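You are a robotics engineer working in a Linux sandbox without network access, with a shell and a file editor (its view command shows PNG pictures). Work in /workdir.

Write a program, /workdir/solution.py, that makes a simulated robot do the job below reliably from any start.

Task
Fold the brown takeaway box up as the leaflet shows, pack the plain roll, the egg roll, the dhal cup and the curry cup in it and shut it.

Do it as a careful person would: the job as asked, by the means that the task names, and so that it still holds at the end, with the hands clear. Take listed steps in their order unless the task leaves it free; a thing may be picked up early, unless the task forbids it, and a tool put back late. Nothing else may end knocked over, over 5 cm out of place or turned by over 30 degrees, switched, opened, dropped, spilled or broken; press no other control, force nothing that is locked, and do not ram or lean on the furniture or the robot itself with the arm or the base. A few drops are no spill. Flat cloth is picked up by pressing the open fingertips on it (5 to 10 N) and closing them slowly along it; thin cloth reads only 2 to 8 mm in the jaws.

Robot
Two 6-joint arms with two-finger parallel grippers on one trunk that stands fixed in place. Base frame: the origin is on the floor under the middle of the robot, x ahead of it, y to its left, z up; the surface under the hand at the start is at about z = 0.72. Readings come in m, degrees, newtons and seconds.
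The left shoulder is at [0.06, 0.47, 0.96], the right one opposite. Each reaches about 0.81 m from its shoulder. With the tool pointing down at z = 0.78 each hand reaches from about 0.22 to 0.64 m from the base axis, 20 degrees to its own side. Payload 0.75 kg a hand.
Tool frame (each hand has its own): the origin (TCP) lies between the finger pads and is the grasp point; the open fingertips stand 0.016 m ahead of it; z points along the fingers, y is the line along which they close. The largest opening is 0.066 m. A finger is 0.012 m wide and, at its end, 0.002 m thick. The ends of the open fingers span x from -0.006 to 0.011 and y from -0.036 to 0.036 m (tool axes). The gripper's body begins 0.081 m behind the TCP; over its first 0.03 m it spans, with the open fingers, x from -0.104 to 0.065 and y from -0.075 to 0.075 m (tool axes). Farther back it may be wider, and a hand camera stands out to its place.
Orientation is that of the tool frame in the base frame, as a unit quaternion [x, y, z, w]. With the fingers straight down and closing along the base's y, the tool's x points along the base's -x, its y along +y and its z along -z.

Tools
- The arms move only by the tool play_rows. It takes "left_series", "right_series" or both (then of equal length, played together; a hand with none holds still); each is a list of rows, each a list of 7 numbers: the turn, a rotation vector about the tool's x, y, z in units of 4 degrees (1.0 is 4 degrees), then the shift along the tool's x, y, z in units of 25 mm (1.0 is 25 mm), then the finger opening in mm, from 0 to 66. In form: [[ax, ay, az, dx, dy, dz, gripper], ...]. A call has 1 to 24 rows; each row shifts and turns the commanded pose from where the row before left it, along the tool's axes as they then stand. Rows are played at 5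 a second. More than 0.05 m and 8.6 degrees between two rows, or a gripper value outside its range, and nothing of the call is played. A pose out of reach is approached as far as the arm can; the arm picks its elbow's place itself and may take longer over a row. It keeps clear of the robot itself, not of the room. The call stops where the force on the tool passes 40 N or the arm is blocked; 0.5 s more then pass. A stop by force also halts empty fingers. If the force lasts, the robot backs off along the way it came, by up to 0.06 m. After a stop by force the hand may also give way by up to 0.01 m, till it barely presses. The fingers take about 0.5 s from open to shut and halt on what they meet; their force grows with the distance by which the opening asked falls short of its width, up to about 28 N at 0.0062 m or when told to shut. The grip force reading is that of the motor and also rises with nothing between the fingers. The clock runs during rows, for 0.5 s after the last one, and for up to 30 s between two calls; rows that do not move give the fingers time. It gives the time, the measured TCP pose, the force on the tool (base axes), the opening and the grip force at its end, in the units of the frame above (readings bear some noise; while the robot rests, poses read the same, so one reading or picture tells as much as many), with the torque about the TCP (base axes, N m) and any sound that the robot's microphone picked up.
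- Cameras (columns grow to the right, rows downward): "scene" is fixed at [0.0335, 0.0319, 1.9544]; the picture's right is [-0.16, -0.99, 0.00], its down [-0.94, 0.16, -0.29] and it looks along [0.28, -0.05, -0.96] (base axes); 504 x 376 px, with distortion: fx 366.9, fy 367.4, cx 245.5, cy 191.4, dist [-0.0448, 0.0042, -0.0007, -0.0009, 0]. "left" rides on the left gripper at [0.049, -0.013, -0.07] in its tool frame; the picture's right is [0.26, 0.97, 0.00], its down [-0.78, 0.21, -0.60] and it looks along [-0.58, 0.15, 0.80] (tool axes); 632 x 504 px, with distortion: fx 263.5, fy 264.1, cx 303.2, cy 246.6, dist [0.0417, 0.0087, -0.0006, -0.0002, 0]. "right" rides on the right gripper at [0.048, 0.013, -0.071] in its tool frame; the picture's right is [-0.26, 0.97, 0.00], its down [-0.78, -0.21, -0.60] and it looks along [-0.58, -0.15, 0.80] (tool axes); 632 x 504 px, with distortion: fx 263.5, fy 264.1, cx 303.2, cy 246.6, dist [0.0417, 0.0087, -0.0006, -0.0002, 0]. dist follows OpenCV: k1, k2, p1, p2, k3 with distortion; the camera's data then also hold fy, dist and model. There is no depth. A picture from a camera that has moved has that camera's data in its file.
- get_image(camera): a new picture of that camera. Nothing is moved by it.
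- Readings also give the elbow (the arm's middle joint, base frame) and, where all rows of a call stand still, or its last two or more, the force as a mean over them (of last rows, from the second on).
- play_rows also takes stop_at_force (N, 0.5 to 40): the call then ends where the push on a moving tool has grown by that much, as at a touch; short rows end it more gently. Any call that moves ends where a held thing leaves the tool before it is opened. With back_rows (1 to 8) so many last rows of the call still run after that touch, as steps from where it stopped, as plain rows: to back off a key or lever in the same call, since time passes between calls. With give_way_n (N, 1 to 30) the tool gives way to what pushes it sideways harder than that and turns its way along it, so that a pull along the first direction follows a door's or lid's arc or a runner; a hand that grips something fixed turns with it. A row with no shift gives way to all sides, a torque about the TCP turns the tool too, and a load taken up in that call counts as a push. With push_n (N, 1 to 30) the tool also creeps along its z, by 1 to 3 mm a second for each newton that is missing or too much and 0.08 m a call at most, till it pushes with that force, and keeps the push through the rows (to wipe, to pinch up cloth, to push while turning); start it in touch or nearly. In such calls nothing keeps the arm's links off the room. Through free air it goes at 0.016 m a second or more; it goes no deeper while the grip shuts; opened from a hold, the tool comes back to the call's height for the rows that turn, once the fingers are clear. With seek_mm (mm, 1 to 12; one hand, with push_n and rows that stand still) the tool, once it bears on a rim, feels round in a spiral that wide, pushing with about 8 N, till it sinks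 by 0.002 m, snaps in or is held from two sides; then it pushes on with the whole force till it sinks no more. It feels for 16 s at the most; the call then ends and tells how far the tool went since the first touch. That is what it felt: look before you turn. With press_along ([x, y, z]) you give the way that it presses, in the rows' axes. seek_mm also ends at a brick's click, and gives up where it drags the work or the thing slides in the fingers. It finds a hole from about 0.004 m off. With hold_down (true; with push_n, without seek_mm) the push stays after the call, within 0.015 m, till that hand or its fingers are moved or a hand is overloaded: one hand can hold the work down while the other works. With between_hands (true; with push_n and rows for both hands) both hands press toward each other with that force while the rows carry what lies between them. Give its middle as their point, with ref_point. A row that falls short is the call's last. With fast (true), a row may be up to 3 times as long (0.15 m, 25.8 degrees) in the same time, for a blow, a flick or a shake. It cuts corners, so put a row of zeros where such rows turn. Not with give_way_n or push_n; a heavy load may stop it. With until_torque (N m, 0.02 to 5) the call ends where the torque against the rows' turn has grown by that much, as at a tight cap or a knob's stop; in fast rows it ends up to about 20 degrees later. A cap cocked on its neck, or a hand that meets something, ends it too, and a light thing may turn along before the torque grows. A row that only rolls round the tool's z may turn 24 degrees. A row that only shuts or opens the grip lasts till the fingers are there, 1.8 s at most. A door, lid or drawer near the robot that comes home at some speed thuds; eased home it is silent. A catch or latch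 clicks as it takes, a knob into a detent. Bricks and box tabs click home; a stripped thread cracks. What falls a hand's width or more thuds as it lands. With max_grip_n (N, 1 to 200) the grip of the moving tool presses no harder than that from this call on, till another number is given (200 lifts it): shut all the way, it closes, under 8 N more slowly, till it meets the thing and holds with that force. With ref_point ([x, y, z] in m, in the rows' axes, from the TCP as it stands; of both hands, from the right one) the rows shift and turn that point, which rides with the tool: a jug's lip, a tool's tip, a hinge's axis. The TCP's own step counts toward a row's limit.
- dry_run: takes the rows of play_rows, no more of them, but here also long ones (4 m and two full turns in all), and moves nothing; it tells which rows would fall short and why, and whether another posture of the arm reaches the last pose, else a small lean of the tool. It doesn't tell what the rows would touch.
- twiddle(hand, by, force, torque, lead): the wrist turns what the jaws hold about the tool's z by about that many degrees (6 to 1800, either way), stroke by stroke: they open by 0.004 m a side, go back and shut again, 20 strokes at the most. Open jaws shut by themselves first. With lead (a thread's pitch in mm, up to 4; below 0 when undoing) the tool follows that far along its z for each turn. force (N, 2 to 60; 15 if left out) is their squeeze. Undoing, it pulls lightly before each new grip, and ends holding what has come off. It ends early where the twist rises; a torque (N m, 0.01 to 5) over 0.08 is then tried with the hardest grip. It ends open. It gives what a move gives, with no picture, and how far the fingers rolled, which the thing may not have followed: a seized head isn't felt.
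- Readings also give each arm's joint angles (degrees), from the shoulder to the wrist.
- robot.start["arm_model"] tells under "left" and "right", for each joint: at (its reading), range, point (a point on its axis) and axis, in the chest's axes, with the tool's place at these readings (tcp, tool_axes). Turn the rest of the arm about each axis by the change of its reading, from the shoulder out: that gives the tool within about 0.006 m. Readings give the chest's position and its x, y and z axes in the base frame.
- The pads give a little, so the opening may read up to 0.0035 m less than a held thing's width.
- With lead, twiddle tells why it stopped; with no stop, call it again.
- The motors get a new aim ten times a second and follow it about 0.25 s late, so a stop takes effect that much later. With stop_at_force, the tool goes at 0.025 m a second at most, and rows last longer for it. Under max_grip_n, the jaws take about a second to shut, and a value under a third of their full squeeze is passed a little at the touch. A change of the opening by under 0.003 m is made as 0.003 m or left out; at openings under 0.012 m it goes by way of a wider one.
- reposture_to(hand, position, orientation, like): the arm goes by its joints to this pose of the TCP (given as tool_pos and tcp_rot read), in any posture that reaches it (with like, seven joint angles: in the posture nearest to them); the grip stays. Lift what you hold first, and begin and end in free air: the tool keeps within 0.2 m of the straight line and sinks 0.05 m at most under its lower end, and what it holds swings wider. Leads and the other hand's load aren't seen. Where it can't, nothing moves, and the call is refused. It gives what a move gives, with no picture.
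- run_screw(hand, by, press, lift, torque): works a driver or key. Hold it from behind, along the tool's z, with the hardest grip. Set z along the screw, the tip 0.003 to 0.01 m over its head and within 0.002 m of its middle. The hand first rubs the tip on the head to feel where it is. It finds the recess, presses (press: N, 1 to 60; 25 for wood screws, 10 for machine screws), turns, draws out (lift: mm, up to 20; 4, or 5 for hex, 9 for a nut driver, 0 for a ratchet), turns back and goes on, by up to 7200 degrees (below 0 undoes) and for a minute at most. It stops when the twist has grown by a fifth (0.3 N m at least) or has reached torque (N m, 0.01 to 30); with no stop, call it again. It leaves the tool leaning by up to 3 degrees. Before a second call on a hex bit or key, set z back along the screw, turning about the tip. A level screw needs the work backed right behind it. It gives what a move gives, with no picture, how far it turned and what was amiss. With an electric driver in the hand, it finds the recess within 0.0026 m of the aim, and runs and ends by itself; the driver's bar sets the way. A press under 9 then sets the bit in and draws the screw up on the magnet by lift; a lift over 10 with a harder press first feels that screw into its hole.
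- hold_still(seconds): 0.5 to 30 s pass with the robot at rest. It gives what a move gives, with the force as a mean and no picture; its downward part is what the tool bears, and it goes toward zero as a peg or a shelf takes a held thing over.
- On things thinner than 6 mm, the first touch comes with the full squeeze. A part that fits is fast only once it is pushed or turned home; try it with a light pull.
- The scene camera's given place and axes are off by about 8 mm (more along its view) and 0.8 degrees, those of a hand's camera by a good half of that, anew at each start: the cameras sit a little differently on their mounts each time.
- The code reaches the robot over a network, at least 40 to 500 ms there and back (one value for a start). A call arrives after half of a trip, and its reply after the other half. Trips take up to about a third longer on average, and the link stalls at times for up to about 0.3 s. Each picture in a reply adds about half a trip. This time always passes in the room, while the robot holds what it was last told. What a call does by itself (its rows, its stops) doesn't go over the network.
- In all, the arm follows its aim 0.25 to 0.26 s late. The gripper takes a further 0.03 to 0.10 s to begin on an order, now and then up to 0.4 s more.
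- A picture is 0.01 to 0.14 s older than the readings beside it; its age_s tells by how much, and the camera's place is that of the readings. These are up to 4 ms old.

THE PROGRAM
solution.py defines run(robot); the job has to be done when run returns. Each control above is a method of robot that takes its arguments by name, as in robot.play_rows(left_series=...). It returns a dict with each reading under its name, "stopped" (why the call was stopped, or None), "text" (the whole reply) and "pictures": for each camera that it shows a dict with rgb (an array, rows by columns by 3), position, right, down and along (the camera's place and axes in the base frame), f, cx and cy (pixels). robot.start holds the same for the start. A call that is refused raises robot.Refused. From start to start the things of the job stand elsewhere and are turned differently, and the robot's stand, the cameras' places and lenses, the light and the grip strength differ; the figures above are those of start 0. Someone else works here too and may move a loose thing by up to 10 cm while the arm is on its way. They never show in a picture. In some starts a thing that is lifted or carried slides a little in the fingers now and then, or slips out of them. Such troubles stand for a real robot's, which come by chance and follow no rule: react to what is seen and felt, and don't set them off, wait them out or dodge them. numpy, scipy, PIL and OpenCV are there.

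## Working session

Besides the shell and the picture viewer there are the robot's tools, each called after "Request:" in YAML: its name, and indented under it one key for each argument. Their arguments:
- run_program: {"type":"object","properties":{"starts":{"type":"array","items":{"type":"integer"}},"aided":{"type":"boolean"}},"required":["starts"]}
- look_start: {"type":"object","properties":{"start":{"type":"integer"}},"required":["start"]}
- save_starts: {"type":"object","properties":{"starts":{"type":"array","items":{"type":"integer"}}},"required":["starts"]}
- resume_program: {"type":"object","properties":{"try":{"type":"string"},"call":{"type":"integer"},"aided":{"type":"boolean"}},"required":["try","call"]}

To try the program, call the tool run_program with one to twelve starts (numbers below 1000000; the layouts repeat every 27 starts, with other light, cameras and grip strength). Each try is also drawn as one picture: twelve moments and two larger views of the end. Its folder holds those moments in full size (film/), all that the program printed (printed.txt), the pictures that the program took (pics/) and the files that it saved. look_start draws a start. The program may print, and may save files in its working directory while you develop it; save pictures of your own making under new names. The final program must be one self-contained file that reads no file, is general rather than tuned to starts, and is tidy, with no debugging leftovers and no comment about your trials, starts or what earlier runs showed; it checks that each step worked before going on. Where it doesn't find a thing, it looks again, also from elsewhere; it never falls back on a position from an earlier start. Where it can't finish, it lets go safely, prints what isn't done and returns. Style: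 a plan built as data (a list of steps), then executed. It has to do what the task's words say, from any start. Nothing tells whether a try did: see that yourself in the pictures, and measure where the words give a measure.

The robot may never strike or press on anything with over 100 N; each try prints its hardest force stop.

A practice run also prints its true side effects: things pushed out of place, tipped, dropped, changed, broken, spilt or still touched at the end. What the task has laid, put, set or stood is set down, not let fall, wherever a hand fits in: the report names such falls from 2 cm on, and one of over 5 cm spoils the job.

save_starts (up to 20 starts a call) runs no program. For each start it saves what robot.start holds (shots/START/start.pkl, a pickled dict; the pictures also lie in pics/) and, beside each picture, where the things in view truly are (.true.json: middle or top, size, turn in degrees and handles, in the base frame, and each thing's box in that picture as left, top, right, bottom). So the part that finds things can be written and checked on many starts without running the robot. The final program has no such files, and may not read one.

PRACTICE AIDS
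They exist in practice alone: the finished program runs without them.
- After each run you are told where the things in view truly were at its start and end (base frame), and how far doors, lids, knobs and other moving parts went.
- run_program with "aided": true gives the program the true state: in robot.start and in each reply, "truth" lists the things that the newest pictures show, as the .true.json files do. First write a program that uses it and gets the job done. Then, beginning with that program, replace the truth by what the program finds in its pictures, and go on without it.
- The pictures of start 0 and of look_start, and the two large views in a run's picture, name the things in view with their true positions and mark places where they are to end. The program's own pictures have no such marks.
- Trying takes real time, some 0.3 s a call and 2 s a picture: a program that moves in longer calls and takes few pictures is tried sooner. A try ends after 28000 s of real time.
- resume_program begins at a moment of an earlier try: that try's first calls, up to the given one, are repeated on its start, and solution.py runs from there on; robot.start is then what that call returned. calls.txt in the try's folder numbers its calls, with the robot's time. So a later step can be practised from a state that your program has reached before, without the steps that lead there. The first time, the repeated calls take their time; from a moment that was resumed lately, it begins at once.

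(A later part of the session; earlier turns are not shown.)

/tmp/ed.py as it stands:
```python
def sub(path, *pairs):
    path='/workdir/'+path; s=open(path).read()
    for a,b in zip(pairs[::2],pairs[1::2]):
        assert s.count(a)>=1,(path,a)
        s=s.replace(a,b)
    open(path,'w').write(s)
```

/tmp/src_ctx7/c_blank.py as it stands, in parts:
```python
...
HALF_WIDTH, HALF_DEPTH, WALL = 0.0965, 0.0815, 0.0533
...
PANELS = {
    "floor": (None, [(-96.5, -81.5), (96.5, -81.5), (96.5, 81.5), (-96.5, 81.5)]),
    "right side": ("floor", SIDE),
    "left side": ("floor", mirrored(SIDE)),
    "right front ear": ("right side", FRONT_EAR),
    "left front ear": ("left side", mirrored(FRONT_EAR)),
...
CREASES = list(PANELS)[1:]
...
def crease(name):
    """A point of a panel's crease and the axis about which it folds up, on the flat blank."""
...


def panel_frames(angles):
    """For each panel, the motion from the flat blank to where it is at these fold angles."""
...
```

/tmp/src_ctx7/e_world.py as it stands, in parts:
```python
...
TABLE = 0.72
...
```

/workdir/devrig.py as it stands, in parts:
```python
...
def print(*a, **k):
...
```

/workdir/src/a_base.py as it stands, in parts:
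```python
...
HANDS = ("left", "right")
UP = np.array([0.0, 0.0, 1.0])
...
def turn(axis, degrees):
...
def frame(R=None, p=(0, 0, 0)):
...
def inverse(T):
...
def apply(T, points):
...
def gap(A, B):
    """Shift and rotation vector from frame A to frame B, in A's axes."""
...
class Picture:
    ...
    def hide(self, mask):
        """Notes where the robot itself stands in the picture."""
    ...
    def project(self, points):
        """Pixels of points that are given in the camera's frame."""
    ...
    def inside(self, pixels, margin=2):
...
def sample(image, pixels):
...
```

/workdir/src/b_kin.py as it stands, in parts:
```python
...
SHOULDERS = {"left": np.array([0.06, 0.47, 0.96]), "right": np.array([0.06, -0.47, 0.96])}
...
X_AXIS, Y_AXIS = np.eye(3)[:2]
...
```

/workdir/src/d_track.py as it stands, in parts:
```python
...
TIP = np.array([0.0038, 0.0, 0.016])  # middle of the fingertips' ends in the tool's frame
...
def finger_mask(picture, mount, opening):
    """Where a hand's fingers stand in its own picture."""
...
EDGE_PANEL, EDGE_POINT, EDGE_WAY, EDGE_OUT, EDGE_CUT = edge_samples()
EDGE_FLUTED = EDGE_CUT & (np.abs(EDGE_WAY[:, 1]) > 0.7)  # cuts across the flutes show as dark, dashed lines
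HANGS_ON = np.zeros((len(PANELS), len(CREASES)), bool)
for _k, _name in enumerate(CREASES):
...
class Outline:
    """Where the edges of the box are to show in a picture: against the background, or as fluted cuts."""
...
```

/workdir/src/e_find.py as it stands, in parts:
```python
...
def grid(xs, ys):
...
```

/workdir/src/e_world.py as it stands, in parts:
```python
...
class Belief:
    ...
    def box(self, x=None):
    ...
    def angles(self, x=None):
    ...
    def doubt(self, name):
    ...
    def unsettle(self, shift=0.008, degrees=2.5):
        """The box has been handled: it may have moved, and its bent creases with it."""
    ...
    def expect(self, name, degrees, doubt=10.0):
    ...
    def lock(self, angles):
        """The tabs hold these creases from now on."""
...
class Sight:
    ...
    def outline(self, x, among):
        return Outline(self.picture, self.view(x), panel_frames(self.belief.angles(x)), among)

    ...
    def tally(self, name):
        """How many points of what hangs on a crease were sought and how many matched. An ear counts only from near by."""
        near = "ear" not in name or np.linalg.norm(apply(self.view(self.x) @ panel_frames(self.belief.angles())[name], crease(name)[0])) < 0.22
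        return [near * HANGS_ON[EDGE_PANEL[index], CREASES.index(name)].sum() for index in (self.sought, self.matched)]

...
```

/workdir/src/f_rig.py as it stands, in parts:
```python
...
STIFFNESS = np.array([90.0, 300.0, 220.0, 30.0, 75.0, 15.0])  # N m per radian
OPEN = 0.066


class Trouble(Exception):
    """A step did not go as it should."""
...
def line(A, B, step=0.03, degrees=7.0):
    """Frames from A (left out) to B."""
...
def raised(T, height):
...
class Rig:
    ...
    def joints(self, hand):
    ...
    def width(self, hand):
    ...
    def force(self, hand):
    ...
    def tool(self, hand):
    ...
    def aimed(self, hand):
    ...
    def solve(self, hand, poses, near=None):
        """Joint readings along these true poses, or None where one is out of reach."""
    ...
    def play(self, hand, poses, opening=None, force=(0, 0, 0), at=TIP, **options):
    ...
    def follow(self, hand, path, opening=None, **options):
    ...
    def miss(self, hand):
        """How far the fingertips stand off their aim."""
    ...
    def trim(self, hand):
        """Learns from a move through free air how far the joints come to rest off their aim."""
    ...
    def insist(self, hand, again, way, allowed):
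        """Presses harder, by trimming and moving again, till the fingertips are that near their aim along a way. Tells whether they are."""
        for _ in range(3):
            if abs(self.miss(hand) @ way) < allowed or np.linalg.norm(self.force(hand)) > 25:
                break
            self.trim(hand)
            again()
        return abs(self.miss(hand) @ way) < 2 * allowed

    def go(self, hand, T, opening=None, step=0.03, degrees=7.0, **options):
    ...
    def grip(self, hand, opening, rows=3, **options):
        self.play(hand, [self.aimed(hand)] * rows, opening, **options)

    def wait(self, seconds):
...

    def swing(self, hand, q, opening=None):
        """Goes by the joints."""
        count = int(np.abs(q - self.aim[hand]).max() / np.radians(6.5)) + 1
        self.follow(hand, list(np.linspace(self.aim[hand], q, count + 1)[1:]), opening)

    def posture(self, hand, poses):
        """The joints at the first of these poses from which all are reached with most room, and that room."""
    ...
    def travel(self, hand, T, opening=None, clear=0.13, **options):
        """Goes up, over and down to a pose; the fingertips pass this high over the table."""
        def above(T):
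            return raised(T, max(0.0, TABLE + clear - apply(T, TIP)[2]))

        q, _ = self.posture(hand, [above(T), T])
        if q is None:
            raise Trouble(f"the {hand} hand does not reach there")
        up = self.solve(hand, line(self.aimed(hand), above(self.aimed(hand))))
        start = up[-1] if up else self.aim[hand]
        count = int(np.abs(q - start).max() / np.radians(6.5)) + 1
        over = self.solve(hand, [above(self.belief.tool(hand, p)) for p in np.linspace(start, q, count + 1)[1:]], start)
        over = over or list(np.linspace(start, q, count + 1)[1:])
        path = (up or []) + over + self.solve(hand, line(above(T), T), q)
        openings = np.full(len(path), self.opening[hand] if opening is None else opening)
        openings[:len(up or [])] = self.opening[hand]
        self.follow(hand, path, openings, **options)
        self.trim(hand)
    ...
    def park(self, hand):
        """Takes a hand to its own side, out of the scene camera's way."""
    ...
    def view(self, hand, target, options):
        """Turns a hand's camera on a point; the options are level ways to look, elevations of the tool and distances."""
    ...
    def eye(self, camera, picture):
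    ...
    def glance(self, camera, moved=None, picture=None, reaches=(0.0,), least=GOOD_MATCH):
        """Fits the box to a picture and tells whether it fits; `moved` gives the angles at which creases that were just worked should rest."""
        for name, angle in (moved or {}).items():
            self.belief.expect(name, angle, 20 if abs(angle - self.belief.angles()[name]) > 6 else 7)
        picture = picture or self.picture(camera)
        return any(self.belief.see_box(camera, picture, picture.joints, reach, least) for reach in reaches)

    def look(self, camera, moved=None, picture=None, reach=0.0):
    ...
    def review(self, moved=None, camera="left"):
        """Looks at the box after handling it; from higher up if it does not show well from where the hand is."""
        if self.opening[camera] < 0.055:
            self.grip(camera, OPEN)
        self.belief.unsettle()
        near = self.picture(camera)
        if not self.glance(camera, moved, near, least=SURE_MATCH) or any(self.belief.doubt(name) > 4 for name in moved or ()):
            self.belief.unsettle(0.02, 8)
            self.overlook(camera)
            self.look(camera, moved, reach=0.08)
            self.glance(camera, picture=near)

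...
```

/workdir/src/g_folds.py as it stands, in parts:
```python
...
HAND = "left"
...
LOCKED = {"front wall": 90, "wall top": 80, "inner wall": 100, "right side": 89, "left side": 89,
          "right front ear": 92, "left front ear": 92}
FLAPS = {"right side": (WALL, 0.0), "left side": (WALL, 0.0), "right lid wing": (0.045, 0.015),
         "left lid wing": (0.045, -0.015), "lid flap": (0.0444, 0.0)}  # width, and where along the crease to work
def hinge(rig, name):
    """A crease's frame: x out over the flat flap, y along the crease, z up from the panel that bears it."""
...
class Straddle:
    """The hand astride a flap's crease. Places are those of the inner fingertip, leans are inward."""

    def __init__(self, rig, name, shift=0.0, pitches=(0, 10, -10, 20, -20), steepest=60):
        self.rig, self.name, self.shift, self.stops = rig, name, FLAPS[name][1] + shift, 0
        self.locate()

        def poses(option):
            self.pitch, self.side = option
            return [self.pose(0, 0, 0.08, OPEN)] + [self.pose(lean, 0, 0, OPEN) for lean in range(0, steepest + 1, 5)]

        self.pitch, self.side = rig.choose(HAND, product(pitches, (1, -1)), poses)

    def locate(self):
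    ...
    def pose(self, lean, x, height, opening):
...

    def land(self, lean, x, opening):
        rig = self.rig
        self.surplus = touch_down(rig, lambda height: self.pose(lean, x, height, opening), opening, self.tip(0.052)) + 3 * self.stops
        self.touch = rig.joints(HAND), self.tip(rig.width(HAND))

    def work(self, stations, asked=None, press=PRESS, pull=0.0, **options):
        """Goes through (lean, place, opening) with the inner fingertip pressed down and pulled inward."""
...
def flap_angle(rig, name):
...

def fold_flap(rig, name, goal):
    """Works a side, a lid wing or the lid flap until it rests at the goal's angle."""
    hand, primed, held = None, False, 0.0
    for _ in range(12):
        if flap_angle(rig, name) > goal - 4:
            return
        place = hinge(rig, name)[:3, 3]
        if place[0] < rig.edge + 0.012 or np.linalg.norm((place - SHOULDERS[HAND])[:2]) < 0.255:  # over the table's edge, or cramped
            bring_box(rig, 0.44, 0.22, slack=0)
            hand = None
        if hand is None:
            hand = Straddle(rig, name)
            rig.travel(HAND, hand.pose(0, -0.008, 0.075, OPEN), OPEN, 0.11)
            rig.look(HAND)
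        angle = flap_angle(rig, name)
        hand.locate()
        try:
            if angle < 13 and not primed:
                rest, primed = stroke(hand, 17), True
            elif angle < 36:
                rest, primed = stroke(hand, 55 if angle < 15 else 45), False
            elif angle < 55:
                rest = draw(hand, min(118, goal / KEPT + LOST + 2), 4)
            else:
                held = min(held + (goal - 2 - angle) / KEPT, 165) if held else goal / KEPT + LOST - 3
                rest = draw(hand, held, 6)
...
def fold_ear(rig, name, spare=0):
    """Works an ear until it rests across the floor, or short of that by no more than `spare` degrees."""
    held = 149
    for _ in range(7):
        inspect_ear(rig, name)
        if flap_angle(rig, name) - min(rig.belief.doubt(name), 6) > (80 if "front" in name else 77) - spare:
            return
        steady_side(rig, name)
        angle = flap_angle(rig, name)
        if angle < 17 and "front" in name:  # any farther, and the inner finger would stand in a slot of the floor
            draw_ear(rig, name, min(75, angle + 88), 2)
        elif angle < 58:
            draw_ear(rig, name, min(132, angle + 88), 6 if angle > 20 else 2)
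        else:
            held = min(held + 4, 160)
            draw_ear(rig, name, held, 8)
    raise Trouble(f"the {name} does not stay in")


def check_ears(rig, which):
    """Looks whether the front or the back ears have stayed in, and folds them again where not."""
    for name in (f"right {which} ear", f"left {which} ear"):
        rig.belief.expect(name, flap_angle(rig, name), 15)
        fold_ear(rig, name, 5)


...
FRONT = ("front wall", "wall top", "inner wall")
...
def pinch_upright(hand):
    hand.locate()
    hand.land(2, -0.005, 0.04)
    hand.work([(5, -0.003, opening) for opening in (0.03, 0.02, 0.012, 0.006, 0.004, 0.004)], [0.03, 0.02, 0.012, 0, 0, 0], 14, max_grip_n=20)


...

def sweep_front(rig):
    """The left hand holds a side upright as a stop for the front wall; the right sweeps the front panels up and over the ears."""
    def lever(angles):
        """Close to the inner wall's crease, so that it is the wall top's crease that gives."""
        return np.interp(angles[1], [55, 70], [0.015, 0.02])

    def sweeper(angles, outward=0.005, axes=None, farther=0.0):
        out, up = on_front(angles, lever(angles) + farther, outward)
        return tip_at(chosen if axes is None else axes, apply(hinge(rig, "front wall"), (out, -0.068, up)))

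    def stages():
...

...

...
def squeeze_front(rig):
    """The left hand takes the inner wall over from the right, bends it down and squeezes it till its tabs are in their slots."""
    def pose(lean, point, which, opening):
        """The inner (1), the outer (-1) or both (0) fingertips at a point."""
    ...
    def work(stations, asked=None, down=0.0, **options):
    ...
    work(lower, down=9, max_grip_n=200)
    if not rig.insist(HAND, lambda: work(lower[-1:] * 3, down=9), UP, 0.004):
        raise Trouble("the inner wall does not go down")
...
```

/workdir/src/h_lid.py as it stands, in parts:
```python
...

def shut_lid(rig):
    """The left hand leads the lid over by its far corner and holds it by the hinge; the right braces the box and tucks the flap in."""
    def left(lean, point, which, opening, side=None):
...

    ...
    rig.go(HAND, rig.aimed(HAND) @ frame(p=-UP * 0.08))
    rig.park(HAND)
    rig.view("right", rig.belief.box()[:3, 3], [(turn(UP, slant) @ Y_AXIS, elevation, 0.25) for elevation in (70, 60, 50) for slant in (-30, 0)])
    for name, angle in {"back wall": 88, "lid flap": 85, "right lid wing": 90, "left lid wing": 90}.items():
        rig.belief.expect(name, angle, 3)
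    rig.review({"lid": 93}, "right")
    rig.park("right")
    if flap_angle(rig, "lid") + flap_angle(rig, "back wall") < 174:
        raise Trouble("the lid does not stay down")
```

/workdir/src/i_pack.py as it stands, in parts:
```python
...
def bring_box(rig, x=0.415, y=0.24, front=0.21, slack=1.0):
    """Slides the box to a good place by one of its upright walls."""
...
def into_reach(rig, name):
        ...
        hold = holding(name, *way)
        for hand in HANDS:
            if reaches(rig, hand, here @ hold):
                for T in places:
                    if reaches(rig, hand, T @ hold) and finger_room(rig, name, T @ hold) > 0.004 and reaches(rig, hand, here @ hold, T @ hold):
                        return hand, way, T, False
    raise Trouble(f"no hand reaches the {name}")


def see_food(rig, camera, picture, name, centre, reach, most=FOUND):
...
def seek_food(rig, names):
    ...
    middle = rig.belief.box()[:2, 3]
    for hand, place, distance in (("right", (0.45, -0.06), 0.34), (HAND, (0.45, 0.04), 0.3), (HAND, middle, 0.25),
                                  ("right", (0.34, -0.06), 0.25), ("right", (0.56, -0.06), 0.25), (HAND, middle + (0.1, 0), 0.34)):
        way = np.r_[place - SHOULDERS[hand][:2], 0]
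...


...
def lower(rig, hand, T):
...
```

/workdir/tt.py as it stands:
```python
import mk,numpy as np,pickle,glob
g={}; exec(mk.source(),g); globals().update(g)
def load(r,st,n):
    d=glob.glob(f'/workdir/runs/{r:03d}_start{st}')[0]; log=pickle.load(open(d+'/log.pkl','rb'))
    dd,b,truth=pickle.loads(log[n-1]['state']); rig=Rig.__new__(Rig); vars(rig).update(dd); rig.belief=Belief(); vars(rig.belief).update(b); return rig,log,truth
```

```bash
cd /workdir && cat > a_.py <<'E'
from ed import sub
sub('src/d_track.py',
'''HANGS_ON = np.zeros(''','''EDGE_TUCKED = (EDGE_PANEL == list(PANELS).index("inner wall")) | (EDGE_CUT & (EDGE_PANEL == 0))  # hidden once the tabs are in
HANGS_ON = np.zeros(''')
sub('src/e_world.py',
'''        return Outline(self.picture, self.view(x), panel_frames(self.belief.angles(x)), among)''',
'''        return Outline(self.picture, self.view(x), panel_frames(self.belief.angles(x)), among & ~(EDGE_TUCKED & self.belief.held.any()))''',
'''An ear counts only from near by."""
        near = "ear" not in name or np.linalg.norm(apply(self.view(self.x) @ panel_frames(self.belief.angles())[name], crease(name)[0])) < 0.22
        return [near * HANGS_ON[EDGE_PANEL[index], CREASES.index(name)].sum() for index in (self.sought, self.matched)]''',
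'''Small panels count only from near by."""
        distance = np.linalg.norm(apply(self.view(self.x) @ panel_frames(self.belief.angles())[name], crease(name)[0]))
        counts = distance < 0.22 or not name.endswith(("ear", "wing", "flap"))
        return [counts * HANGS_ON[EDGE_PANEL[index], CREASES.index(name)].sum() for index in (self.sought, self.matched)]''')
sub('src/f_rig.py',
'''        """Presses harder, by trimming and moving again, till the fingertips are that near their aim along a way. Tells whether they are."""
        for _ in range(3):
            if abs(self.miss(hand) @ way) < allowed or np.linalg.norm(self.force(hand)) > 25:
                break
            self.trim(hand)
            again()
        return abs(self.miss(hand) @ way) < 2 * allowed
''','''        """Presses harder, by trimming and moving again, till the fingertips are that little short of their aim. Tells whether they are."""
        for _ in range(3):
            if -self.miss(hand) @ way < allowed or np.linalg.norm(self.force(hand)) > 25:
                break
            self.trim(hand)
            again()
        return -self.miss(hand) @ way < 2 * allowed
''',
'''        self.play(hand, [self.aimed(hand)] * rows, opening, **options)
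''','''        self.follow(hand, [self.aim[hand]] * rows, opening, **options)
''',
'''    def swing(self, hand, q, opening=None):
        """Goes by the joints."""
        count = int(np.abs(q - self.aim[hand]).max() / np.radians(6.5)) + 1
        self.follow(hand, list(np.linspace(self.aim[hand], q, count + 1)[1:]), opening)

''','',
'''        def above(T):
            return raised(T, max(0.0, TABLE + clear - apply(T, TIP)[2]))

        q, _ = self.posture(hand, [above(T), T])
        if q is None:
            raise Trouble(f"the {hand} hand does not reach there")
        up = self.solve(hand, line(self.aimed(hand), above(self.aimed(hand))))
        start = up[-1] if up else self.aim[hand]
        count = int(np.abs(q - start).max() / np.radians(6.5)) + 1
        over = self.solve(hand, [above(self.belief.tool(hand, p)) for p in np.linspace(start, q, count + 1)[1:]], start)
        over = over or list(np.linspace(start, q, count + 1)[1:])
        path = (up or []) + over + self.solve(hand, line(above(T), T), q)
        openings = np.full(len(path), self.opening[hand] if opening is None else opening)
        openings[:len(up or [])] = self.opening[hand]
''','''        def above(T, share=1.0):
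            return raised(T, share * max(0.0, TABLE + clear - apply(T, TIP)[2]))

        def lifted(q):
            """The way up from these joint angles, as far as it is needed and does not stretch the arm."""
            T = self.belief.tool(hand, q)
            for share in (1, 0.8, 0.6, 0.4, 0.2):
                path = self.solve(hand, line(T, above(T, share)), q)
                if path and path[-1][2] > min(q[2], BENT_ELBOW) - 0.01:
                    return path
            return [q]

        q, _ = self.posture(hand, [above(T), T])
        if q is None:
            raise Trouble(f"the {hand} hand does not reach there")
        up = lifted(self.aim[hand])
        count = int(np.abs(q - up[-1]).max() / np.radians(6.5)) + 1
        path = up + [lifted(p)[-1] for p in np.linspace(up[-1], q, count + 1)[1:]] + self.solve(hand, line(above(T), T), q)
        openings = np.full(len(path), self.opening[hand] if opening is None else opening)
        openings[:len(up)] = self.opening[hand]
''',
'''OPEN = 0.066
''','''OPEN, BENT_ELBOW = 0.066, np.radians(30)
''',
'''            self.look(camera, moved, reach=0.08)
''','''            self.look(camera, reach=0.08)
''')
sub('src/g_folds.py',
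'''        if flap_angle(rig, name) > goal - 4:
            return
        place = hinge(rig, name)[:3, 3]
        if place[0] < rig.edge + 0.012 or np.linalg.norm((place - SHOULDERS[HAND])[:2]) < 0.255:  # over the table's edge, or cramped
            bring_box(rig, 0.44, 0.22, slack=0)
            hand = None
        if hand is None:
            hand = Straddle(rig, name)
            rig.travel(HAND, hand.pose(0, -0.008, 0.075, OPEN), OPEN, 0.11)
            rig.look(HAND)
        angle = flap_angle(rig, name)
        hand.locate()
        try:
''','''        if flap_angle(rig, name) > goal - 4 and rig.belief.doubt(name) < 4:
            return
        place = hinge(rig, name)[:3, 3]
        if place[0] < rig.edge + 0.012 or np.linalg.norm((place - SHOULDERS[HAND])[:2]) < 0.255:  # over the table's edge, or cramped
            bring_box(rig, 0.44, 0.22, slack=0)
            hand = None
        if hand is None or not hand.hovers():
            hand = Straddle(rig, name, stops=hand.stops if hand else 0)
            rig.travel(HAND, hand.pose(0, -0.008, 0.075, OPEN), OPEN, 0.11)
            rig.look(HAND)
            inspect_flap(hand)
        angle = flap_angle(rig, name)
        if angle > goal - 4:
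            return
        hand.locate()
        try:
''',
'''pitches=(0, 10, -10, 20, -20), steepest=60):
        self.rig, self.name, self.shift, self.stops = rig, name, FLAPS[name][1] + shift, 0
''','''pitches=(0, 10, -10, 20, -20), steepest=60, stops=0):
        self.rig, self.name, self.shift, self.stops = rig, name, FLAPS[name][1] + shift, stops
''',
'''    def land(self, lean, x, opening):
''','''    def hovers(self):
        """Whether the hand is still above the crease, and the flap's angle known."""
        self.locate()
        off = gap(self.pose(0, -0.008, 0.075, OPEN), self.rig.aimed(HAND))
        return np.abs(off / (0.025, 0.04, 0.03, 0.2, 0.2, 0.2)).max() < 1 and self.rig.belief.doubt(self.name) < 4

    def land(self, lean, x, opening):
''',
'''def fold_flap(rig, name, goal):''','''def inspect_flap(hand):
    """Looks at a flap from either side of its crease till its angle is plain."""
    rig, name = hand.rig, hand.name
    for x in (0.015, -0.03, -0.008):
        if rig.belief.doubt(name) > 4:
            rig.go(HAND, hand.pose(0, x, 0.085, OPEN))
            rig.belief.unsettle(0.002, 0.5)
            rig.look(HAND)


def fold_flap(rig, name, goal):''',
'''> (80 if "front" in name else 77) - spare:''','''> 80 - spare:''',
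'''        fold_ear(rig, name, 5)
''','''        fold_ear(rig, name, 5 if which == "front" else 2)
''',
'''[0.03, 0.02, 0.012, 0, 0, 0], 14, max_grip_n=20)''','''[0.03, 0.02, 0.012, 0, 0, 0, 0, 0],
              [14, 14, 10, 4, 4, 4, 10, 14], max_grip_n=20)''',
'''for opening in (0.03, 0.02, 0.012, 0.006, 0.004, 0.004)]''','''for opening in (0.03, 0.02, 0.012, 0.006, 0.004, 0.004, 0.004, 0.004)]''',
'''lambda: work(lower[-1:] * 3, down=9), UP, 0.004)''','''lambda: work(lower[-1:] * 3, down=9), -UP, 0.004)''',
'''    sweep_front(rig)
    try:
        squeeze_front(rig)
    except Trouble:
        for name, rest in zip(FRONT, (55, 54, 45)):
            rig.belief.expect(name, rest, 20)
        raise
    rig.belief.lock(LOCKED)
''','''    sweep_front(rig)
    clicks = rig.clicks
    try:
        squeeze_front(rig)
    finally:
        for name, rest in zip(FRONT, (55, 54, 45)):
            rig.belief.expect(name, rest, 20)
        if rig.clicks > clicks:
            rig.belief.lock(LOCKED)
''')
sub('src/i_pack.py',
'''    for hand, place, distance in (("right", (0.45, -0.06), 0.34), (HAND, (0.45, 0.04), 0.3), (HAND, middle, 0.25),
                                  ("right", (0.34, -0.06), 0.25), ("right", (0.56, -0.06), 0.25), (HAND, middle + (0.1, 0), 0.34)):''',
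'''    for hand, place, distance in (("right", (0.45, -0.06), 0.34), (HAND, (0.45, 0.04), 0.3), (HAND, (0.32, 0.08), 0.26), (HAND, middle, 0.25),
                                  (HAND, (0.56, 0.1), 0.25), (HAND, middle + (0.1, 0), 0.34), ("right", (0.34, -0.06), 0.25),
                                  ("right", (0.56, -0.06), 0.25), ("right", (0.45, -0.18), 0.25)):''')
sub('src/j_plan.py',
'''    for hand in HANDS:
        opening = min(rig.width(hand) + 0.012, OPEN)
        rig.grip(hand, opening, max_grip_n=200)
        away = rig.aimed(hand) @ frame(p=-UP * 0.06)
        if apply(rig.aimed(hand), TIP)[2] < TABLE + 0.2 and rig.solve(hand, [away]):
            rig.go(hand, away, step=0.012)
''','''    for hand in HANDS:
        try:
            rig.grip(hand, min(rig.width(hand) + 0.012, OPEN), max_grip_n=200)
            if apply(rig.aimed(hand), TIP)[2] < TABLE + 0.2:
                rig.go(hand, rig.aimed(hand) @ frame(p=-UP * 0.06), step=0.012)
        except (Trouble, rig.robot.Refused) as trouble:
            print(f"letting go: {trouble}")
''')
E
python3 a_.py && grep -n "swing(" src/*.py; cat > a_.py <<'E'
from tt import *
import glob
for f in sorted(glob.glob('runs/07[5-8]*/log.pkl')):
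    log=pickle.load(open(f,'rb'))
    r,st=int(f[5:8]),int(f.split('start')[1].split('/')[0])
    ns=[k+1 for k,e in enumerate(log) if e['kind']=='pic' and e['step']==29 and e['cam']=='right']
    if len(ns)<3: continue
    for n in ns[2:]:
        rig,_,tr=load(r,st,n); e=log[n-1]
        p=Picture(e['pic']); p.joints=e['q']; p.hide(finger_mask(p,rig.belief.mounts['right'],rig.width('right')))
        pts=grid(np.arange(-.08,.081,.004),np.arange(-.065,.066,.004)).reshape(-1,2); pts=np.c_[pts,np.full(len(pts),WALL)]
        px=p.project(apply(inverse(rig.eye('right',p))@rig.belief.box(),pts))[None]
        ok=(p.inside(px)&(sample(p.hidden,px)<.01))[0]
        w=sample(p.warmth,px)[0][ok]; s=np.log(sample(p.grey,px)[0][ok]+10)
        dw=np.abs(w-np.median(w)); ds=np.abs(s-np.median(s))
        print(r,st,n,'lid',round(tr['brown takeaway box lid']['now']),'ok%.2f'%ok.mean(),'w %.2f'%np.median(w),np.percentile(dw,[80,90,97]).round(3),np.percentile(ds,[80,90,97]).round(2))
E
python3 a_.py
```

```text
78 33 800 lid 95 ok0.86 w 0.20 [0.116 0.19  0.227] [0.18 0.27 0.33]
78 35 751 lid 95 ok0.83 w 0.18 [0.107 0.189 0.229] [0.18 0.26 0.34]
78 36 694 lid 90 ok0.84 w 0.25 [0.081 0.176 0.222] [0.14 0.25 0.32]
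numpy/_core/fromnumeric.py:3860: RuntimeWarning: Mean of empty slice.
  return _methods._mean(a, axis=axis, dtype=dtype,
numpy/_core/_methods.py:144: RuntimeWarning: invalid value encountered in divide
  ret = ret.dtype.type(ret / rcount)
Traceback (most recent call last):
  File "/workdir/a_.py", line 16, in <module>
    print(r,st,n,'lid',round(tr['brown takeaway box lid']['now']),'ok%.2f'%ok.mean(),'w %.2f'%np.median(w),np.percentile(dw,[80,90,97]).round(3),np.percentile(ds,[80,90,97]).round(2))
                                                                                                           ~~~~~~~~~~~~~^^^^^^^^^^^^^^^
IndexError: index -1 is out of bounds for axis 0 with size 0
```

```bash
cd /workdir && sed -i "s/and e\['cam'\]=='right'\]/and e['cam']=='right' and e['tag']=='shut_lid' and k>=len(log)-9]/; s/if len(ns)<3: continue/pass/; s/for n in ns\[2:\]/for n in ns/" a_.py && sed -i "s/        w=sample/        if ok.sum()<5: continue\n        w=sample/" a_.py && python3 a_.py; python3 pics.py 78/33 1 1 800
```

```text
78 33 800 lid 95 ok0.86 w 0.20 [0.116 0.19  0.227] [0.18 0.27 0.33]
78 35 751 lid 95 ok0.83 w 0.18 [0.107 0.189 0.229] [0.18 0.26 0.34]
78 36 768 lid 89 ok0.84 w 0.25 [0.088 0.177 0.228] [0.15 0.23 0.34]
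78 38 900 lid 95 ok0.86 w 0.27 [0.11  0.182 0.221] [0.16 0.28 0.34]
78 39 856 lid 51 ok0.89 w 0.28 [0.161 0.201 0.288] [0.8  0.92 1.06]
78 39 858 lid 51 ok0.97 w 0.28 [0.17  0.203 0.283] [0.76 0.89 1.04]
78 41 779 lid 95 ok0.86 w 0.24 [0.084 0.162 0.193] [0.12 0.24 0.3 ]
78 43 860 lid 95 ok0.88 w 0.24 [0.112 0.178 0.219] [0.17 0.27 0.34]
78 48 828 lid 51 ok0.88 w 0.24 [0.171 0.211 0.26 ] [0.81 0.92 1.1 ]
78 48 830 lid 51 ok0.91 w 0.24 [0.179 0.213 0.266] [0.76 0.88 1.07]
```

View /workdir/v/a.png

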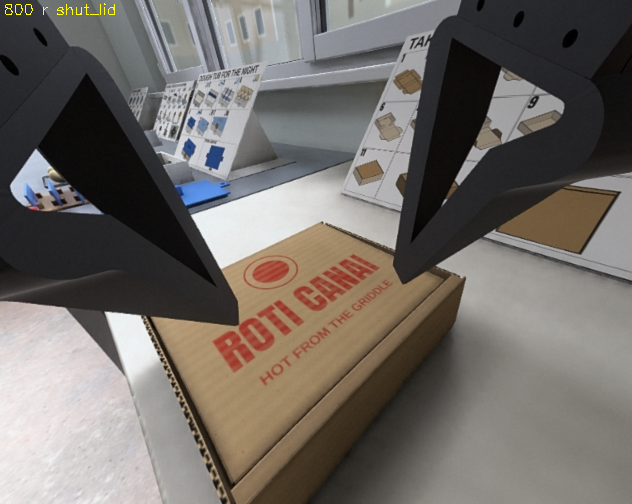

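```bash
cd /workdir && sed -i "s/np.log(sample(p.grey,px)/np.log(sample(p.rgb[...,0],px)/" a_.py && python3 a_.py; python3 sm.py 78/36 s29 'travel|park' | tail -28 | cut -c1-180; tail -1 runs/078_start36/out.txt
```

```text
78 33 800 lid 95 ok0.86 w 0.20 [0.116 0.19  0.227] [0.07 0.09 0.11]
78 35 751 lid 95 ok0.83 w 0.18 [0.107 0.189 0.229] [0.09 0.12 0.14]
78 36 768 lid 89 ok0.84 w 0.25 [0.088 0.177 0.228] [0.1  0.13 0.16]
78 38 900 lid 95 ok0.86 w 0.27 [0.11  0.182 0.221] [0.04 0.05 0.08]
78 39 856 lid 51 ok0.89 w 0.28 [0.161 0.201 0.288] [0.77 0.86 0.93]
78 39 858 lid 51 ok0.97 w 0.28 [0.17  0.203 0.283] [0.71 0.85 1.06]
78 41 779 lid 95 ok0.86 w 0.24 [0.084 0.162 0.193] [0.06 0.07 0.09]
78 43 860 lid 95 ok0.88 w 0.24 [0.112 0.178 0.219] [0.05 0.06 0.09]
78 48 828 lid 51 ok0.88 w 0.24 [0.171 0.211 0.26 ] [0.76 0.84 0.98]
78 48 830 lid 51 ok0.91 w 0.24 [0.179 0.213 0.266] [0.72 0.8  0.94]
#742 shut_lid r 1,-90,34 e1,0,-1 F-5,-6,2 w0.0/24 |
#743 shut_lid l 1,0,198 e1,0,2 F1,-1,3 w66.0/0 |
#744 shut_lid l 0,-12,171 e0,0,3 F1,1,2 w66.0/0 |
#745 go<shut_lid l 0,-21,164 e0,1,1 F-4,6,0 w40.1/0 |
#746 go<shut_lid l 0,-30,157 e0,-1,2 F-7,5,-1 w40.1/0 |
#747 go<shut_lid l -3,-15,151 e-3,-5,1 F1,-1,2 w0.0/23 |
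#748 go<shut_lid l -6,42,86 e-6,-7,-3 F-6,4,1 w0.0/22 |
#749 go<shut_lid l -2,64,60 e-2,-5,-2 F1,3,2 w66.0/0 | box=418,144,-1
#750 go<shut_lid l -4,60,54 e-4,-3,-4 F0,1,-5 w59.8/0 |
#751 shut_lid r 4,-141,64 e4,-1,-1 F5,4,-3 w0.0/24 | LBE=90
#752 shut_lid r -1,-148,115 e-1,1,-1 F1,0,-3 w0.0/24 |
#753 LOOK r m0.61 at 418,142,-2 err 0,-1,-0.6 RBE=78(90)? LBE=87(90)? BW=94(90) lid=61(89)? RLW=89(-18)? LLW=89(96) LF=84(91)?
#754 shut_lid r -1,-111,113 e-1,-1,-1 F-4,-4,2 w0.0/24 | box=418,142,-1
#755 shut_lid r 0,-77,100 e0,0,0 F-5,-5,3 w0.0/23 |
#756 tuck<shut_lid l -5,55,56 e-5,-7,-2 F-1,2,-4 w57.5/1 r -3,-70,102 e-3,4,-1 F-2,-2,2 w0.0/24 | box=417,135,0
#757 tuck<shut_lid l -6,52,56 e-2,-2,0 F0,2,-4 w57.5/0 r -8,-58,91 e-2,2,1 F-4,-5,4 w0.0/24 | box=417,133,0
#758 tuck<insist l -3,58,56 e-1,-1,0 F5,-3,-5 w57.1/0 r -1,-67,87 e0,0,-1 F5,5,-5 w0.0/24 |
#759 tuck<insist l -1,59,58 e-1,-2,1 F6,-3,-4 w57.1/0 r -2,-69,86 e-2,-2,-3 F0,-1,-4 w0.0/24 |
#760 tuck<shut_lid l 0,56,54 e0,-4,2 F-1,1,-2 w57.1/0 r 1,-68,63 e1,2,5 F-5,-5,4 w0.0/24 |
#761 shut_lid l -2,56,53 e-2,-4,2 F-2,1,0 w54.1/0 r 3,-100,73 e3,1,0 F5,5,-4 w0.0/24 |
#762 go<shut_lid l -1,57,52 e-1,-2,6 F-8,6,20 w51.3/0 | box=418,131,0
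#763 shut_lid |
#764 shut_lid l 0,61,67 e0,-3,2 F6,-3,-4 w51.3/0 |
#765 shut_lid l 2,82,146 e2,-1,3 F-1,0,-4 w51.3/0 |
#768 LOOK r m0.86 at 419,133,-0 err 0,2,-0.5 RBE=78(90)? LBE=87(90)? lid=67(89) RLW=90(-19) LLW=87(96) LF=85(91)
!! <run_path>.Trouble: the lid does not stay down
== end (after #770, 2673s) RS=89 LS=89 RFE=90 LFE=90 RBE=90 LBE=90 FW=90 WT=81 IW=98 BW=90 lid=89 RLW=-19 LLW=96 LF=91

== end (after #770, 2673s) RS=89 LS=89 RFE=90 LFE=90 RBE=90 LBE=90 FW=90 WT=81 IW=98 BW=90 lid=89 RLW=-19 LLW=96 LF=91
```

```bash
cd /workdir && cat > a_.py <<'E'
from ed import sub
sub('src/h_lid.py',
'''def shut_lid(rig):
    """The left hand leads''','''def lead_lid(rig):
    """The left hand leads''',
'''    rig.park(HAND)
    rig.view("right", rig.belief.box()[:3, 3], [(turn(UP, slant) @ Y_AXIS, elevation, 0.25) for elevation in (70, 60, 50) for slant in (-30, 0)])
    for name, angle in {"back wall": 88, "lid flap": 85, "right lid wing": 90, "left lid wing": 90}.items():
        rig.belief.expect(name, angle, 3)
    rig.review({"lid": 93}, "right")
    rig.park("right")
    if flap_angle(rig, "lid") + flap_angle(rig, "back wall") < 174:
        raise Trouble("the lid does not stay down")
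''','''

def covered(rig):
    """Whether the right hand's camera sees smooth card, and no food or shade, where the shut lid lies."""
    picture, top = rig.picture("right"), grid(np.arange(-0.08, 0.081, 0.004), np.arange(-0.065, 0.066, 0.004))
    pixels = picture.project(apply(inverse(rig.eye("right", picture)) @ rig.belief.box(), np.dstack([top, np.full(top.shape[:2], WALL)])))
    shade = np.log(sample(picture.rgb[..., 0], pixels) + 10)[picture.inside(pixels) & (sample(picture.hidden, pixels) < 0.01)]
    return len(shade) > 300 and np.percentile(np.abs(shade - np.median(shade)), 90) < 0.45


def shut_lid(rig):
    def lid_down():
        return flap_angle(rig, "lid") + flap_angle(rig, "back wall") > 174

    def expect(angles):
        for name, (angle, doubt) in angles.items():
            rig.belief.expect(name, angle, doubt)

    sprung = {"back wall": (48, 15), "lid": (40, 20), "lid flap": (50, 10)}
    if not lid_down():
        try:
            lead_lid(rig)
        except Trouble:
            expect(sprung)
            raise
        expect({"back wall": (88, 3), "lid": (93, 20), "lid flap": (85, 3), "right lid wing": (90, 3), "left lid wing": (90, 3)})
    rig.park(HAND)
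    rig.view("right", rig.belief.box()[:3, 3], [(turn(UP, slant) @ Y_AXIS, elevation, 0.25) for elevation in (70, 60, 50) for slant in (-30, 0)])
    if not covered(rig):
        expect(sprung)
        raise Trouble("the lid has sprung open")
    rig.review({"lid": 93}, "right")
    rig.park("right")
    if not lid_down():
        raise Trouble("the lid does not stay down")
''')
sub('src/f_rig.py',
'''            self.belief.expect(name, angle, 20 if abs(angle - self.belief.angles()[name]) > 6 else 7)
''','''            self.belief.expect(name, angle, max(self.belief.doubt(name), 20 if abs(angle - self.belief.angles()[name]) > 6 else 7))
''')
E
python3 a_.py && cat f2.sh fake.py 2>/dev/null | head -90; cat bm.sh
```

```text
(for k in 0 1; do python3 fake.py $(seq $k 2 26) > /tmp/f$k.txt 2>&1 & done; wait); cat /tmp/f[01].txt | sort -n > /tmp/f.txt; grep -E "FAIL|STAND|Error" /tmp/f.txt | cut -c1-300 | head -4; wc -l < /tmp/f.txt
"""fake.py [layouts] : runs the plan on an ideal kinematic stand-in, to catch code and reach errors."""
import sys,os,pickle,time,traceback,numpy as np
import dev,mk
def trial(i,tweak=None):
    g={}; exec(compile(mk.source(),'solution.py','exec'),g); st=dev.start(i); tr=dev.truth(i); notes=[]; low={}
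    class R:
        class Refused(Exception): pass
        def __init__(s):
            s.start=st; s.r={k:v for k,v in st.items() if k!='pictures'}; s.q={h:g['joints_of'](s.r,h) for h in g['HANDS']}; s.cmd={h:g['links'](h,s.q[h])[0] for h in s.q}
            s.r.update(stopped=None,text='click'); s.n=0; s.item=None
        def play_rows(s,**kw):
            s.n+=1
            for h in g['HANDS']:
                for row in kw.get(h+'_series',[]):
                    row=np.array(row); assert np.linalg.norm(row[:3])*4<8.6 and np.linalg.norm(row[3:6])*25<50
                    s.cmd[h]=s.cmd[h]@g['nudge'](np.r_[row[3:6]*.025,np.radians(row[:3]*4)])
                    q=g['solve_joints'](h,s.cmd[h],s.q[h]); assert q is not None,'reach'; s.q[h]=q; s.r[h+'_width']=max(row[6]/1000,s.item or 0.003)
                    key=(cur[0],h[0]); low[key]=min(low.get(key,99),g['joint_room'](q))
                    pts=g['apply'](s.cmd[h],[(x,y,-.081) for x in(-.104,.065) for y in(-.075,.075)]+[(.0,y*(row[6]/2000+.02),-.03) for y in(-1,1)])
                    if ((pts[:,0]<0.185)&(pts[:,2]<0.845)).any(): notes.append(cur[0]+' STAND')
                    if (pts[:,0]>0.64+(pts[:,2]-.72)*.3).any() and s.cmd[h][1,3]>0.05: notes.append(cur[0]+' FAR%.2f'%0)
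                s.r[h+'_joint angles']=list(np.insert(np.degrees(s.q[h]*([-1,1,1,-1,1,-1] if h=='left' else 1)),2,0))
            s.r['left_force']=[0,0,17]
            return dict(s.r)
        def hold_still(s,**kw): s.n+=1; return dict(s.r)
    robot=R(); Rig=g['Rig']
    def look(s,c,moved=None,picture=None,reaches=0,least=0):
        robot.n+=1
        [s.belief.expect(k,v,1) for k,v in s.belief.angles().items() if s.belief.doubt(k)>4]
        for k,v in (moved or {}).items(): s.belief.expect(k,v+(4 if 'ear' in k else 2 if v>45 else 0),1)
        return True
    Rig.insist=lambda *a:True; Rig.miss=lambda *a:np.zeros(3); g['picture_past']=lambda *a:None; g['near_edge']=lambda *a:(0.345 if i==13 else 0.295 if i in(5,6,10,16,17,22,23,24,25) else 0.245); Rig.eye=lambda *a:None; Rig.glance=look; Rig.picture=lambda s,c:None; Rig.trim=lambda s,h:None; g['Belief'].feel=lambda *a:None
    def find_mounts(rig):
        for h in g['HANDS']: rig.belief.mounts[h]=g['inverse'](g['links'](h,rig.joints(h))[0])@g['Picture'](st['pictures'][h]).pose; rig.park(h)
    def find_box(rig):
        b=tr['brown takeaway box']; rig.belief.place_box(g['on_table'](*b['centre'][:2],b['yaw']))
        rig.food={n:g['on_table'](*tr[n]['centre'][:2],tr[n]['yaw'],.72) for n in g['FOOD']}
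    pick,put=g['take'],g['release']
    def pick_up(rig,h,n,way): robot.item=g['width_of'](n); notes.append(f"{n[0]}:{h[0]}{way[1]},{way[2]}c{1000*g['finger_room'](rig,n,rig.food[n]@g['holding'](n,*way)):.0f}"); return pick(rig,h,n,way)
    def put_down(*a): put(*a); robot.item=None
    g.update(find_mounts=find_mounts,find_box=find_box,see_food=lambda *a:True,take=pick_up,release=put_down)
    cur=['']; rig=Rig(robot); t0=time.time()
    for k,(title,f,*a) in enumerate(g['PLAN']):
        cur[0]=str(k); b=rig.belief.box()
        try: f(rig,*a)
        except Exception as e:
            notes.append(f'FAIL {k} {title}: {e} '+' '.join(f'{x.name}:{x.lineno}' for x in traceback.extract_tb(e.__traceback__)[1:])); break
        if np.abs(b-rig.belief.box()).max()>1e-3 and k: notes.append('%d->%.2f,%.2f'%(k,*rig.belief.box()[:2,3]))
    print(i,robot.n,'%.0fs'%(time.time()-t0),*dict.fromkeys(notes),'| tight',*[f'{k}{h}:{v:.0f}' for (k,h),v in low.items() if v<7],flush=True)
if __name__=='__main__':
    for i in map(int,sys.argv[1:] or range(27)): trial(i)
python3 bm.py 0 2 "$@" & python3 bm.py 1 2 "$@"; wait
python3 - <<'PY'
import pickle,numpy as np
R=sum([pickle.load(open(f'/tmp/bm{k}.pkl','rb')) for k in (0,1)],[])
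for far in (False,True):
    A=[r for r in R if r[3]==far]; G=[r[2] for r in A if not r[4] and r[5]<.018]; B=[r for r in A if r[4] or r[5]>=.018]
    print('far' if far else 'near',len(A),'good',np.percentile(G,(2,5,10,25,50)).round(2),'unseen',sum(r[6] for r in A),'wrong',len(B),*[f"{r[0][9:]}:{r[1]}={r[2]:.2f}{'P'*int(r[5]>.018)}" for r in sorted(B,key=lambda r:-r[2])[:12]])
PY
```

```bash
cd /workdir && sed -i "s/g\['picture_past'\]=lambda \*a:None;/g['picture_past']=lambda *a:None; g['covered']=lambda *a:True;/" fake.py && bash f2.sh && cut -c1-200 /tmp/f.txt | head -8 && cat bm.py | head -40
```

```text
27
0 589 4s 2->0.41,0.29 13->0.41,0.21 16->0.41,0.29 18->0.45,0.29 21->0.41,0.29 p:l29,14c50 24 FAR0.00 p:l0,0c34 e:r8,0c22 e:l0,0c16 d:l0,0c50 c:l0,0c50 28->0.41,0.16 | tight 12l:6 24l:3 25l:4 25r:6
1 579 4s 2->0.41,0.24 13->0.41,0.20 18->0.45,0.21 21->0.41,0.21 p:r0,0c50 p:l0,0c28 e:r8,0c50 e:l0,0c28 d:l0,0c25 c:l-15,0c50 28->0.41,0.16 | tight 12l:7 24r:5 24l:4 25l:4 25r:5 27l:4
2 584 4s 2->0.41,0.24 13->0.41,0.20 16->0.41,0.24 18->0.45,0.24 21->0.41,0.24 p:l22,-10c40 p:l0,0c50 e:r8,0c50 e:l0,0c5 d:l-8,0c23 c:l0,0c50 28->0.41,0.16 | tight 12l:7 24l:4 25r:4 26l:5
3 577 4s 2->0.41,0.29 13->0.41,0.22 16->0.41,0.29 18->0.45,0.29 21->0.41,0.29 p:l15,0c16 e:r22,0c50 e:l0,0c20 d:l0,0c25 c:l0,0c50 28->0.41,0.16 | tight 12l:6 24l:4 25l:6 25r:6
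4 592 5s 2->0.41,0.24 13->0.41,0.20 18->0.45,0.21 21->0.41,0.21 p:r36,-14c50 p:l0,0c44 e:r0,0c50 e:l0,0c9 d:l-8,0c44 c:r0,0c50 c:l0,0c50 28->0.41,0.16 | tight 12l:7 24r:4 26l:5 27l:6
5 585 4s 2->0.41,0.31 13->0.41,0.24 16->0.41,0.31 18->0.45,0.31 21->0.41,0.31 p:l0,0c20 e:l36,0c50 e:l0,0c47 d:l0,0c50 c:r-15,0c50 c:l0,0c50 28->0.41,0.16 | tight 1l:3 25l:4 26l:4 27r:4
6 604 6s 2->0.41,0.24 13->0.41,0.20 18->0.45,0.21 21->0.41,0.21 p:r36,10c30 p:l0,0c25 e:r0,0c35 e:l0,0c37 d:r0,0c50 d:l0,0c50 c:r0,0c50 c:l0,0c50 28->0.41,0.16 | tight 1l:7 12l:7 24r:3 24l:5 25l:6 25r
7 581 4s 2->0.41,0.24 13->0.41,0.20 18->0.45,0.21 21->0.41,0.21 p:r22,0c8 p:l0,0c45 e:r0,0c50 e:l0,0c11 d:l-15,0c22 c:l-8,0c50 28->0.41,0.16 | tight 12l:7 24r:4 24l:7 25l:6 25r:6 26l:3 27l:4
"""bm.py part parts stride runs : refits all first looks; prints match statistics for right and wrong fits"""
import sys,copy,time,os
os.environ['OMP_NUM_THREADS']='1'
from tt import *
cv2.setNumThreads(1)
part,parts,stride=map(int,sys.argv[1:4]); R=[]; f=Sight.fit; last={}
for d in [d for r in sys.argv[4:] for d in sorted(glob.glob(f'runs/{int(r):03d}_*'))][part::parts]:
    log=pickle.load(open(d+'/log.pkl','rb'))
    for n,e in list(enumerate(log))[::stride]:
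        if e['kind']!='pic' or not e['fits'] or e['cam']=='scene' or e['step']<1 or 'carry' in e['tag']: continue
        dd,b,tr=pickle.loads(e['state']); before,moved,reach=e['fits'][0]; c=e['cam']; tb=tr['brown takeaway box']
        w=Belief(); vars(w).update(copy.deepcopy(before)); p=Picture(e['pic']); p.hide(finger_mask(p,w.mounts[c],dd['reading'][c+'_width']))
        got=[]
        def fit(s,*a):
            m=f(s,*a)
            if a[0][-1]==3: got.append(m)
            return m
        Sight.fit=fit; w.see_box(c,p,e['q'],reach,0); Sight.fit=f
        wrong=[k for k in moved if w.doubt(k)<4 and abs(w.angles()[k]-tr.get('brown takeaway box '+k,{}).get('now',np.nan))>8]
        R.append((d[5:],n+1,max(got),reach>0,len(wrong),np.linalg.norm(w.box()[:2,3]-tb['centre'][:2]),sum(w.doubt(k)>4 for k in moved)))
pickle.dump(R,open(f'/tmp/bm{part}.pkl','wb'))
```

```bash
cd /workdir && python3 mk.py dev TRIES=3 && cp -r src old/src79 && (nohup bash bm.sh 3 78 > /tmp/bm.out 2>&1 &)
```

```text
(no output)
```

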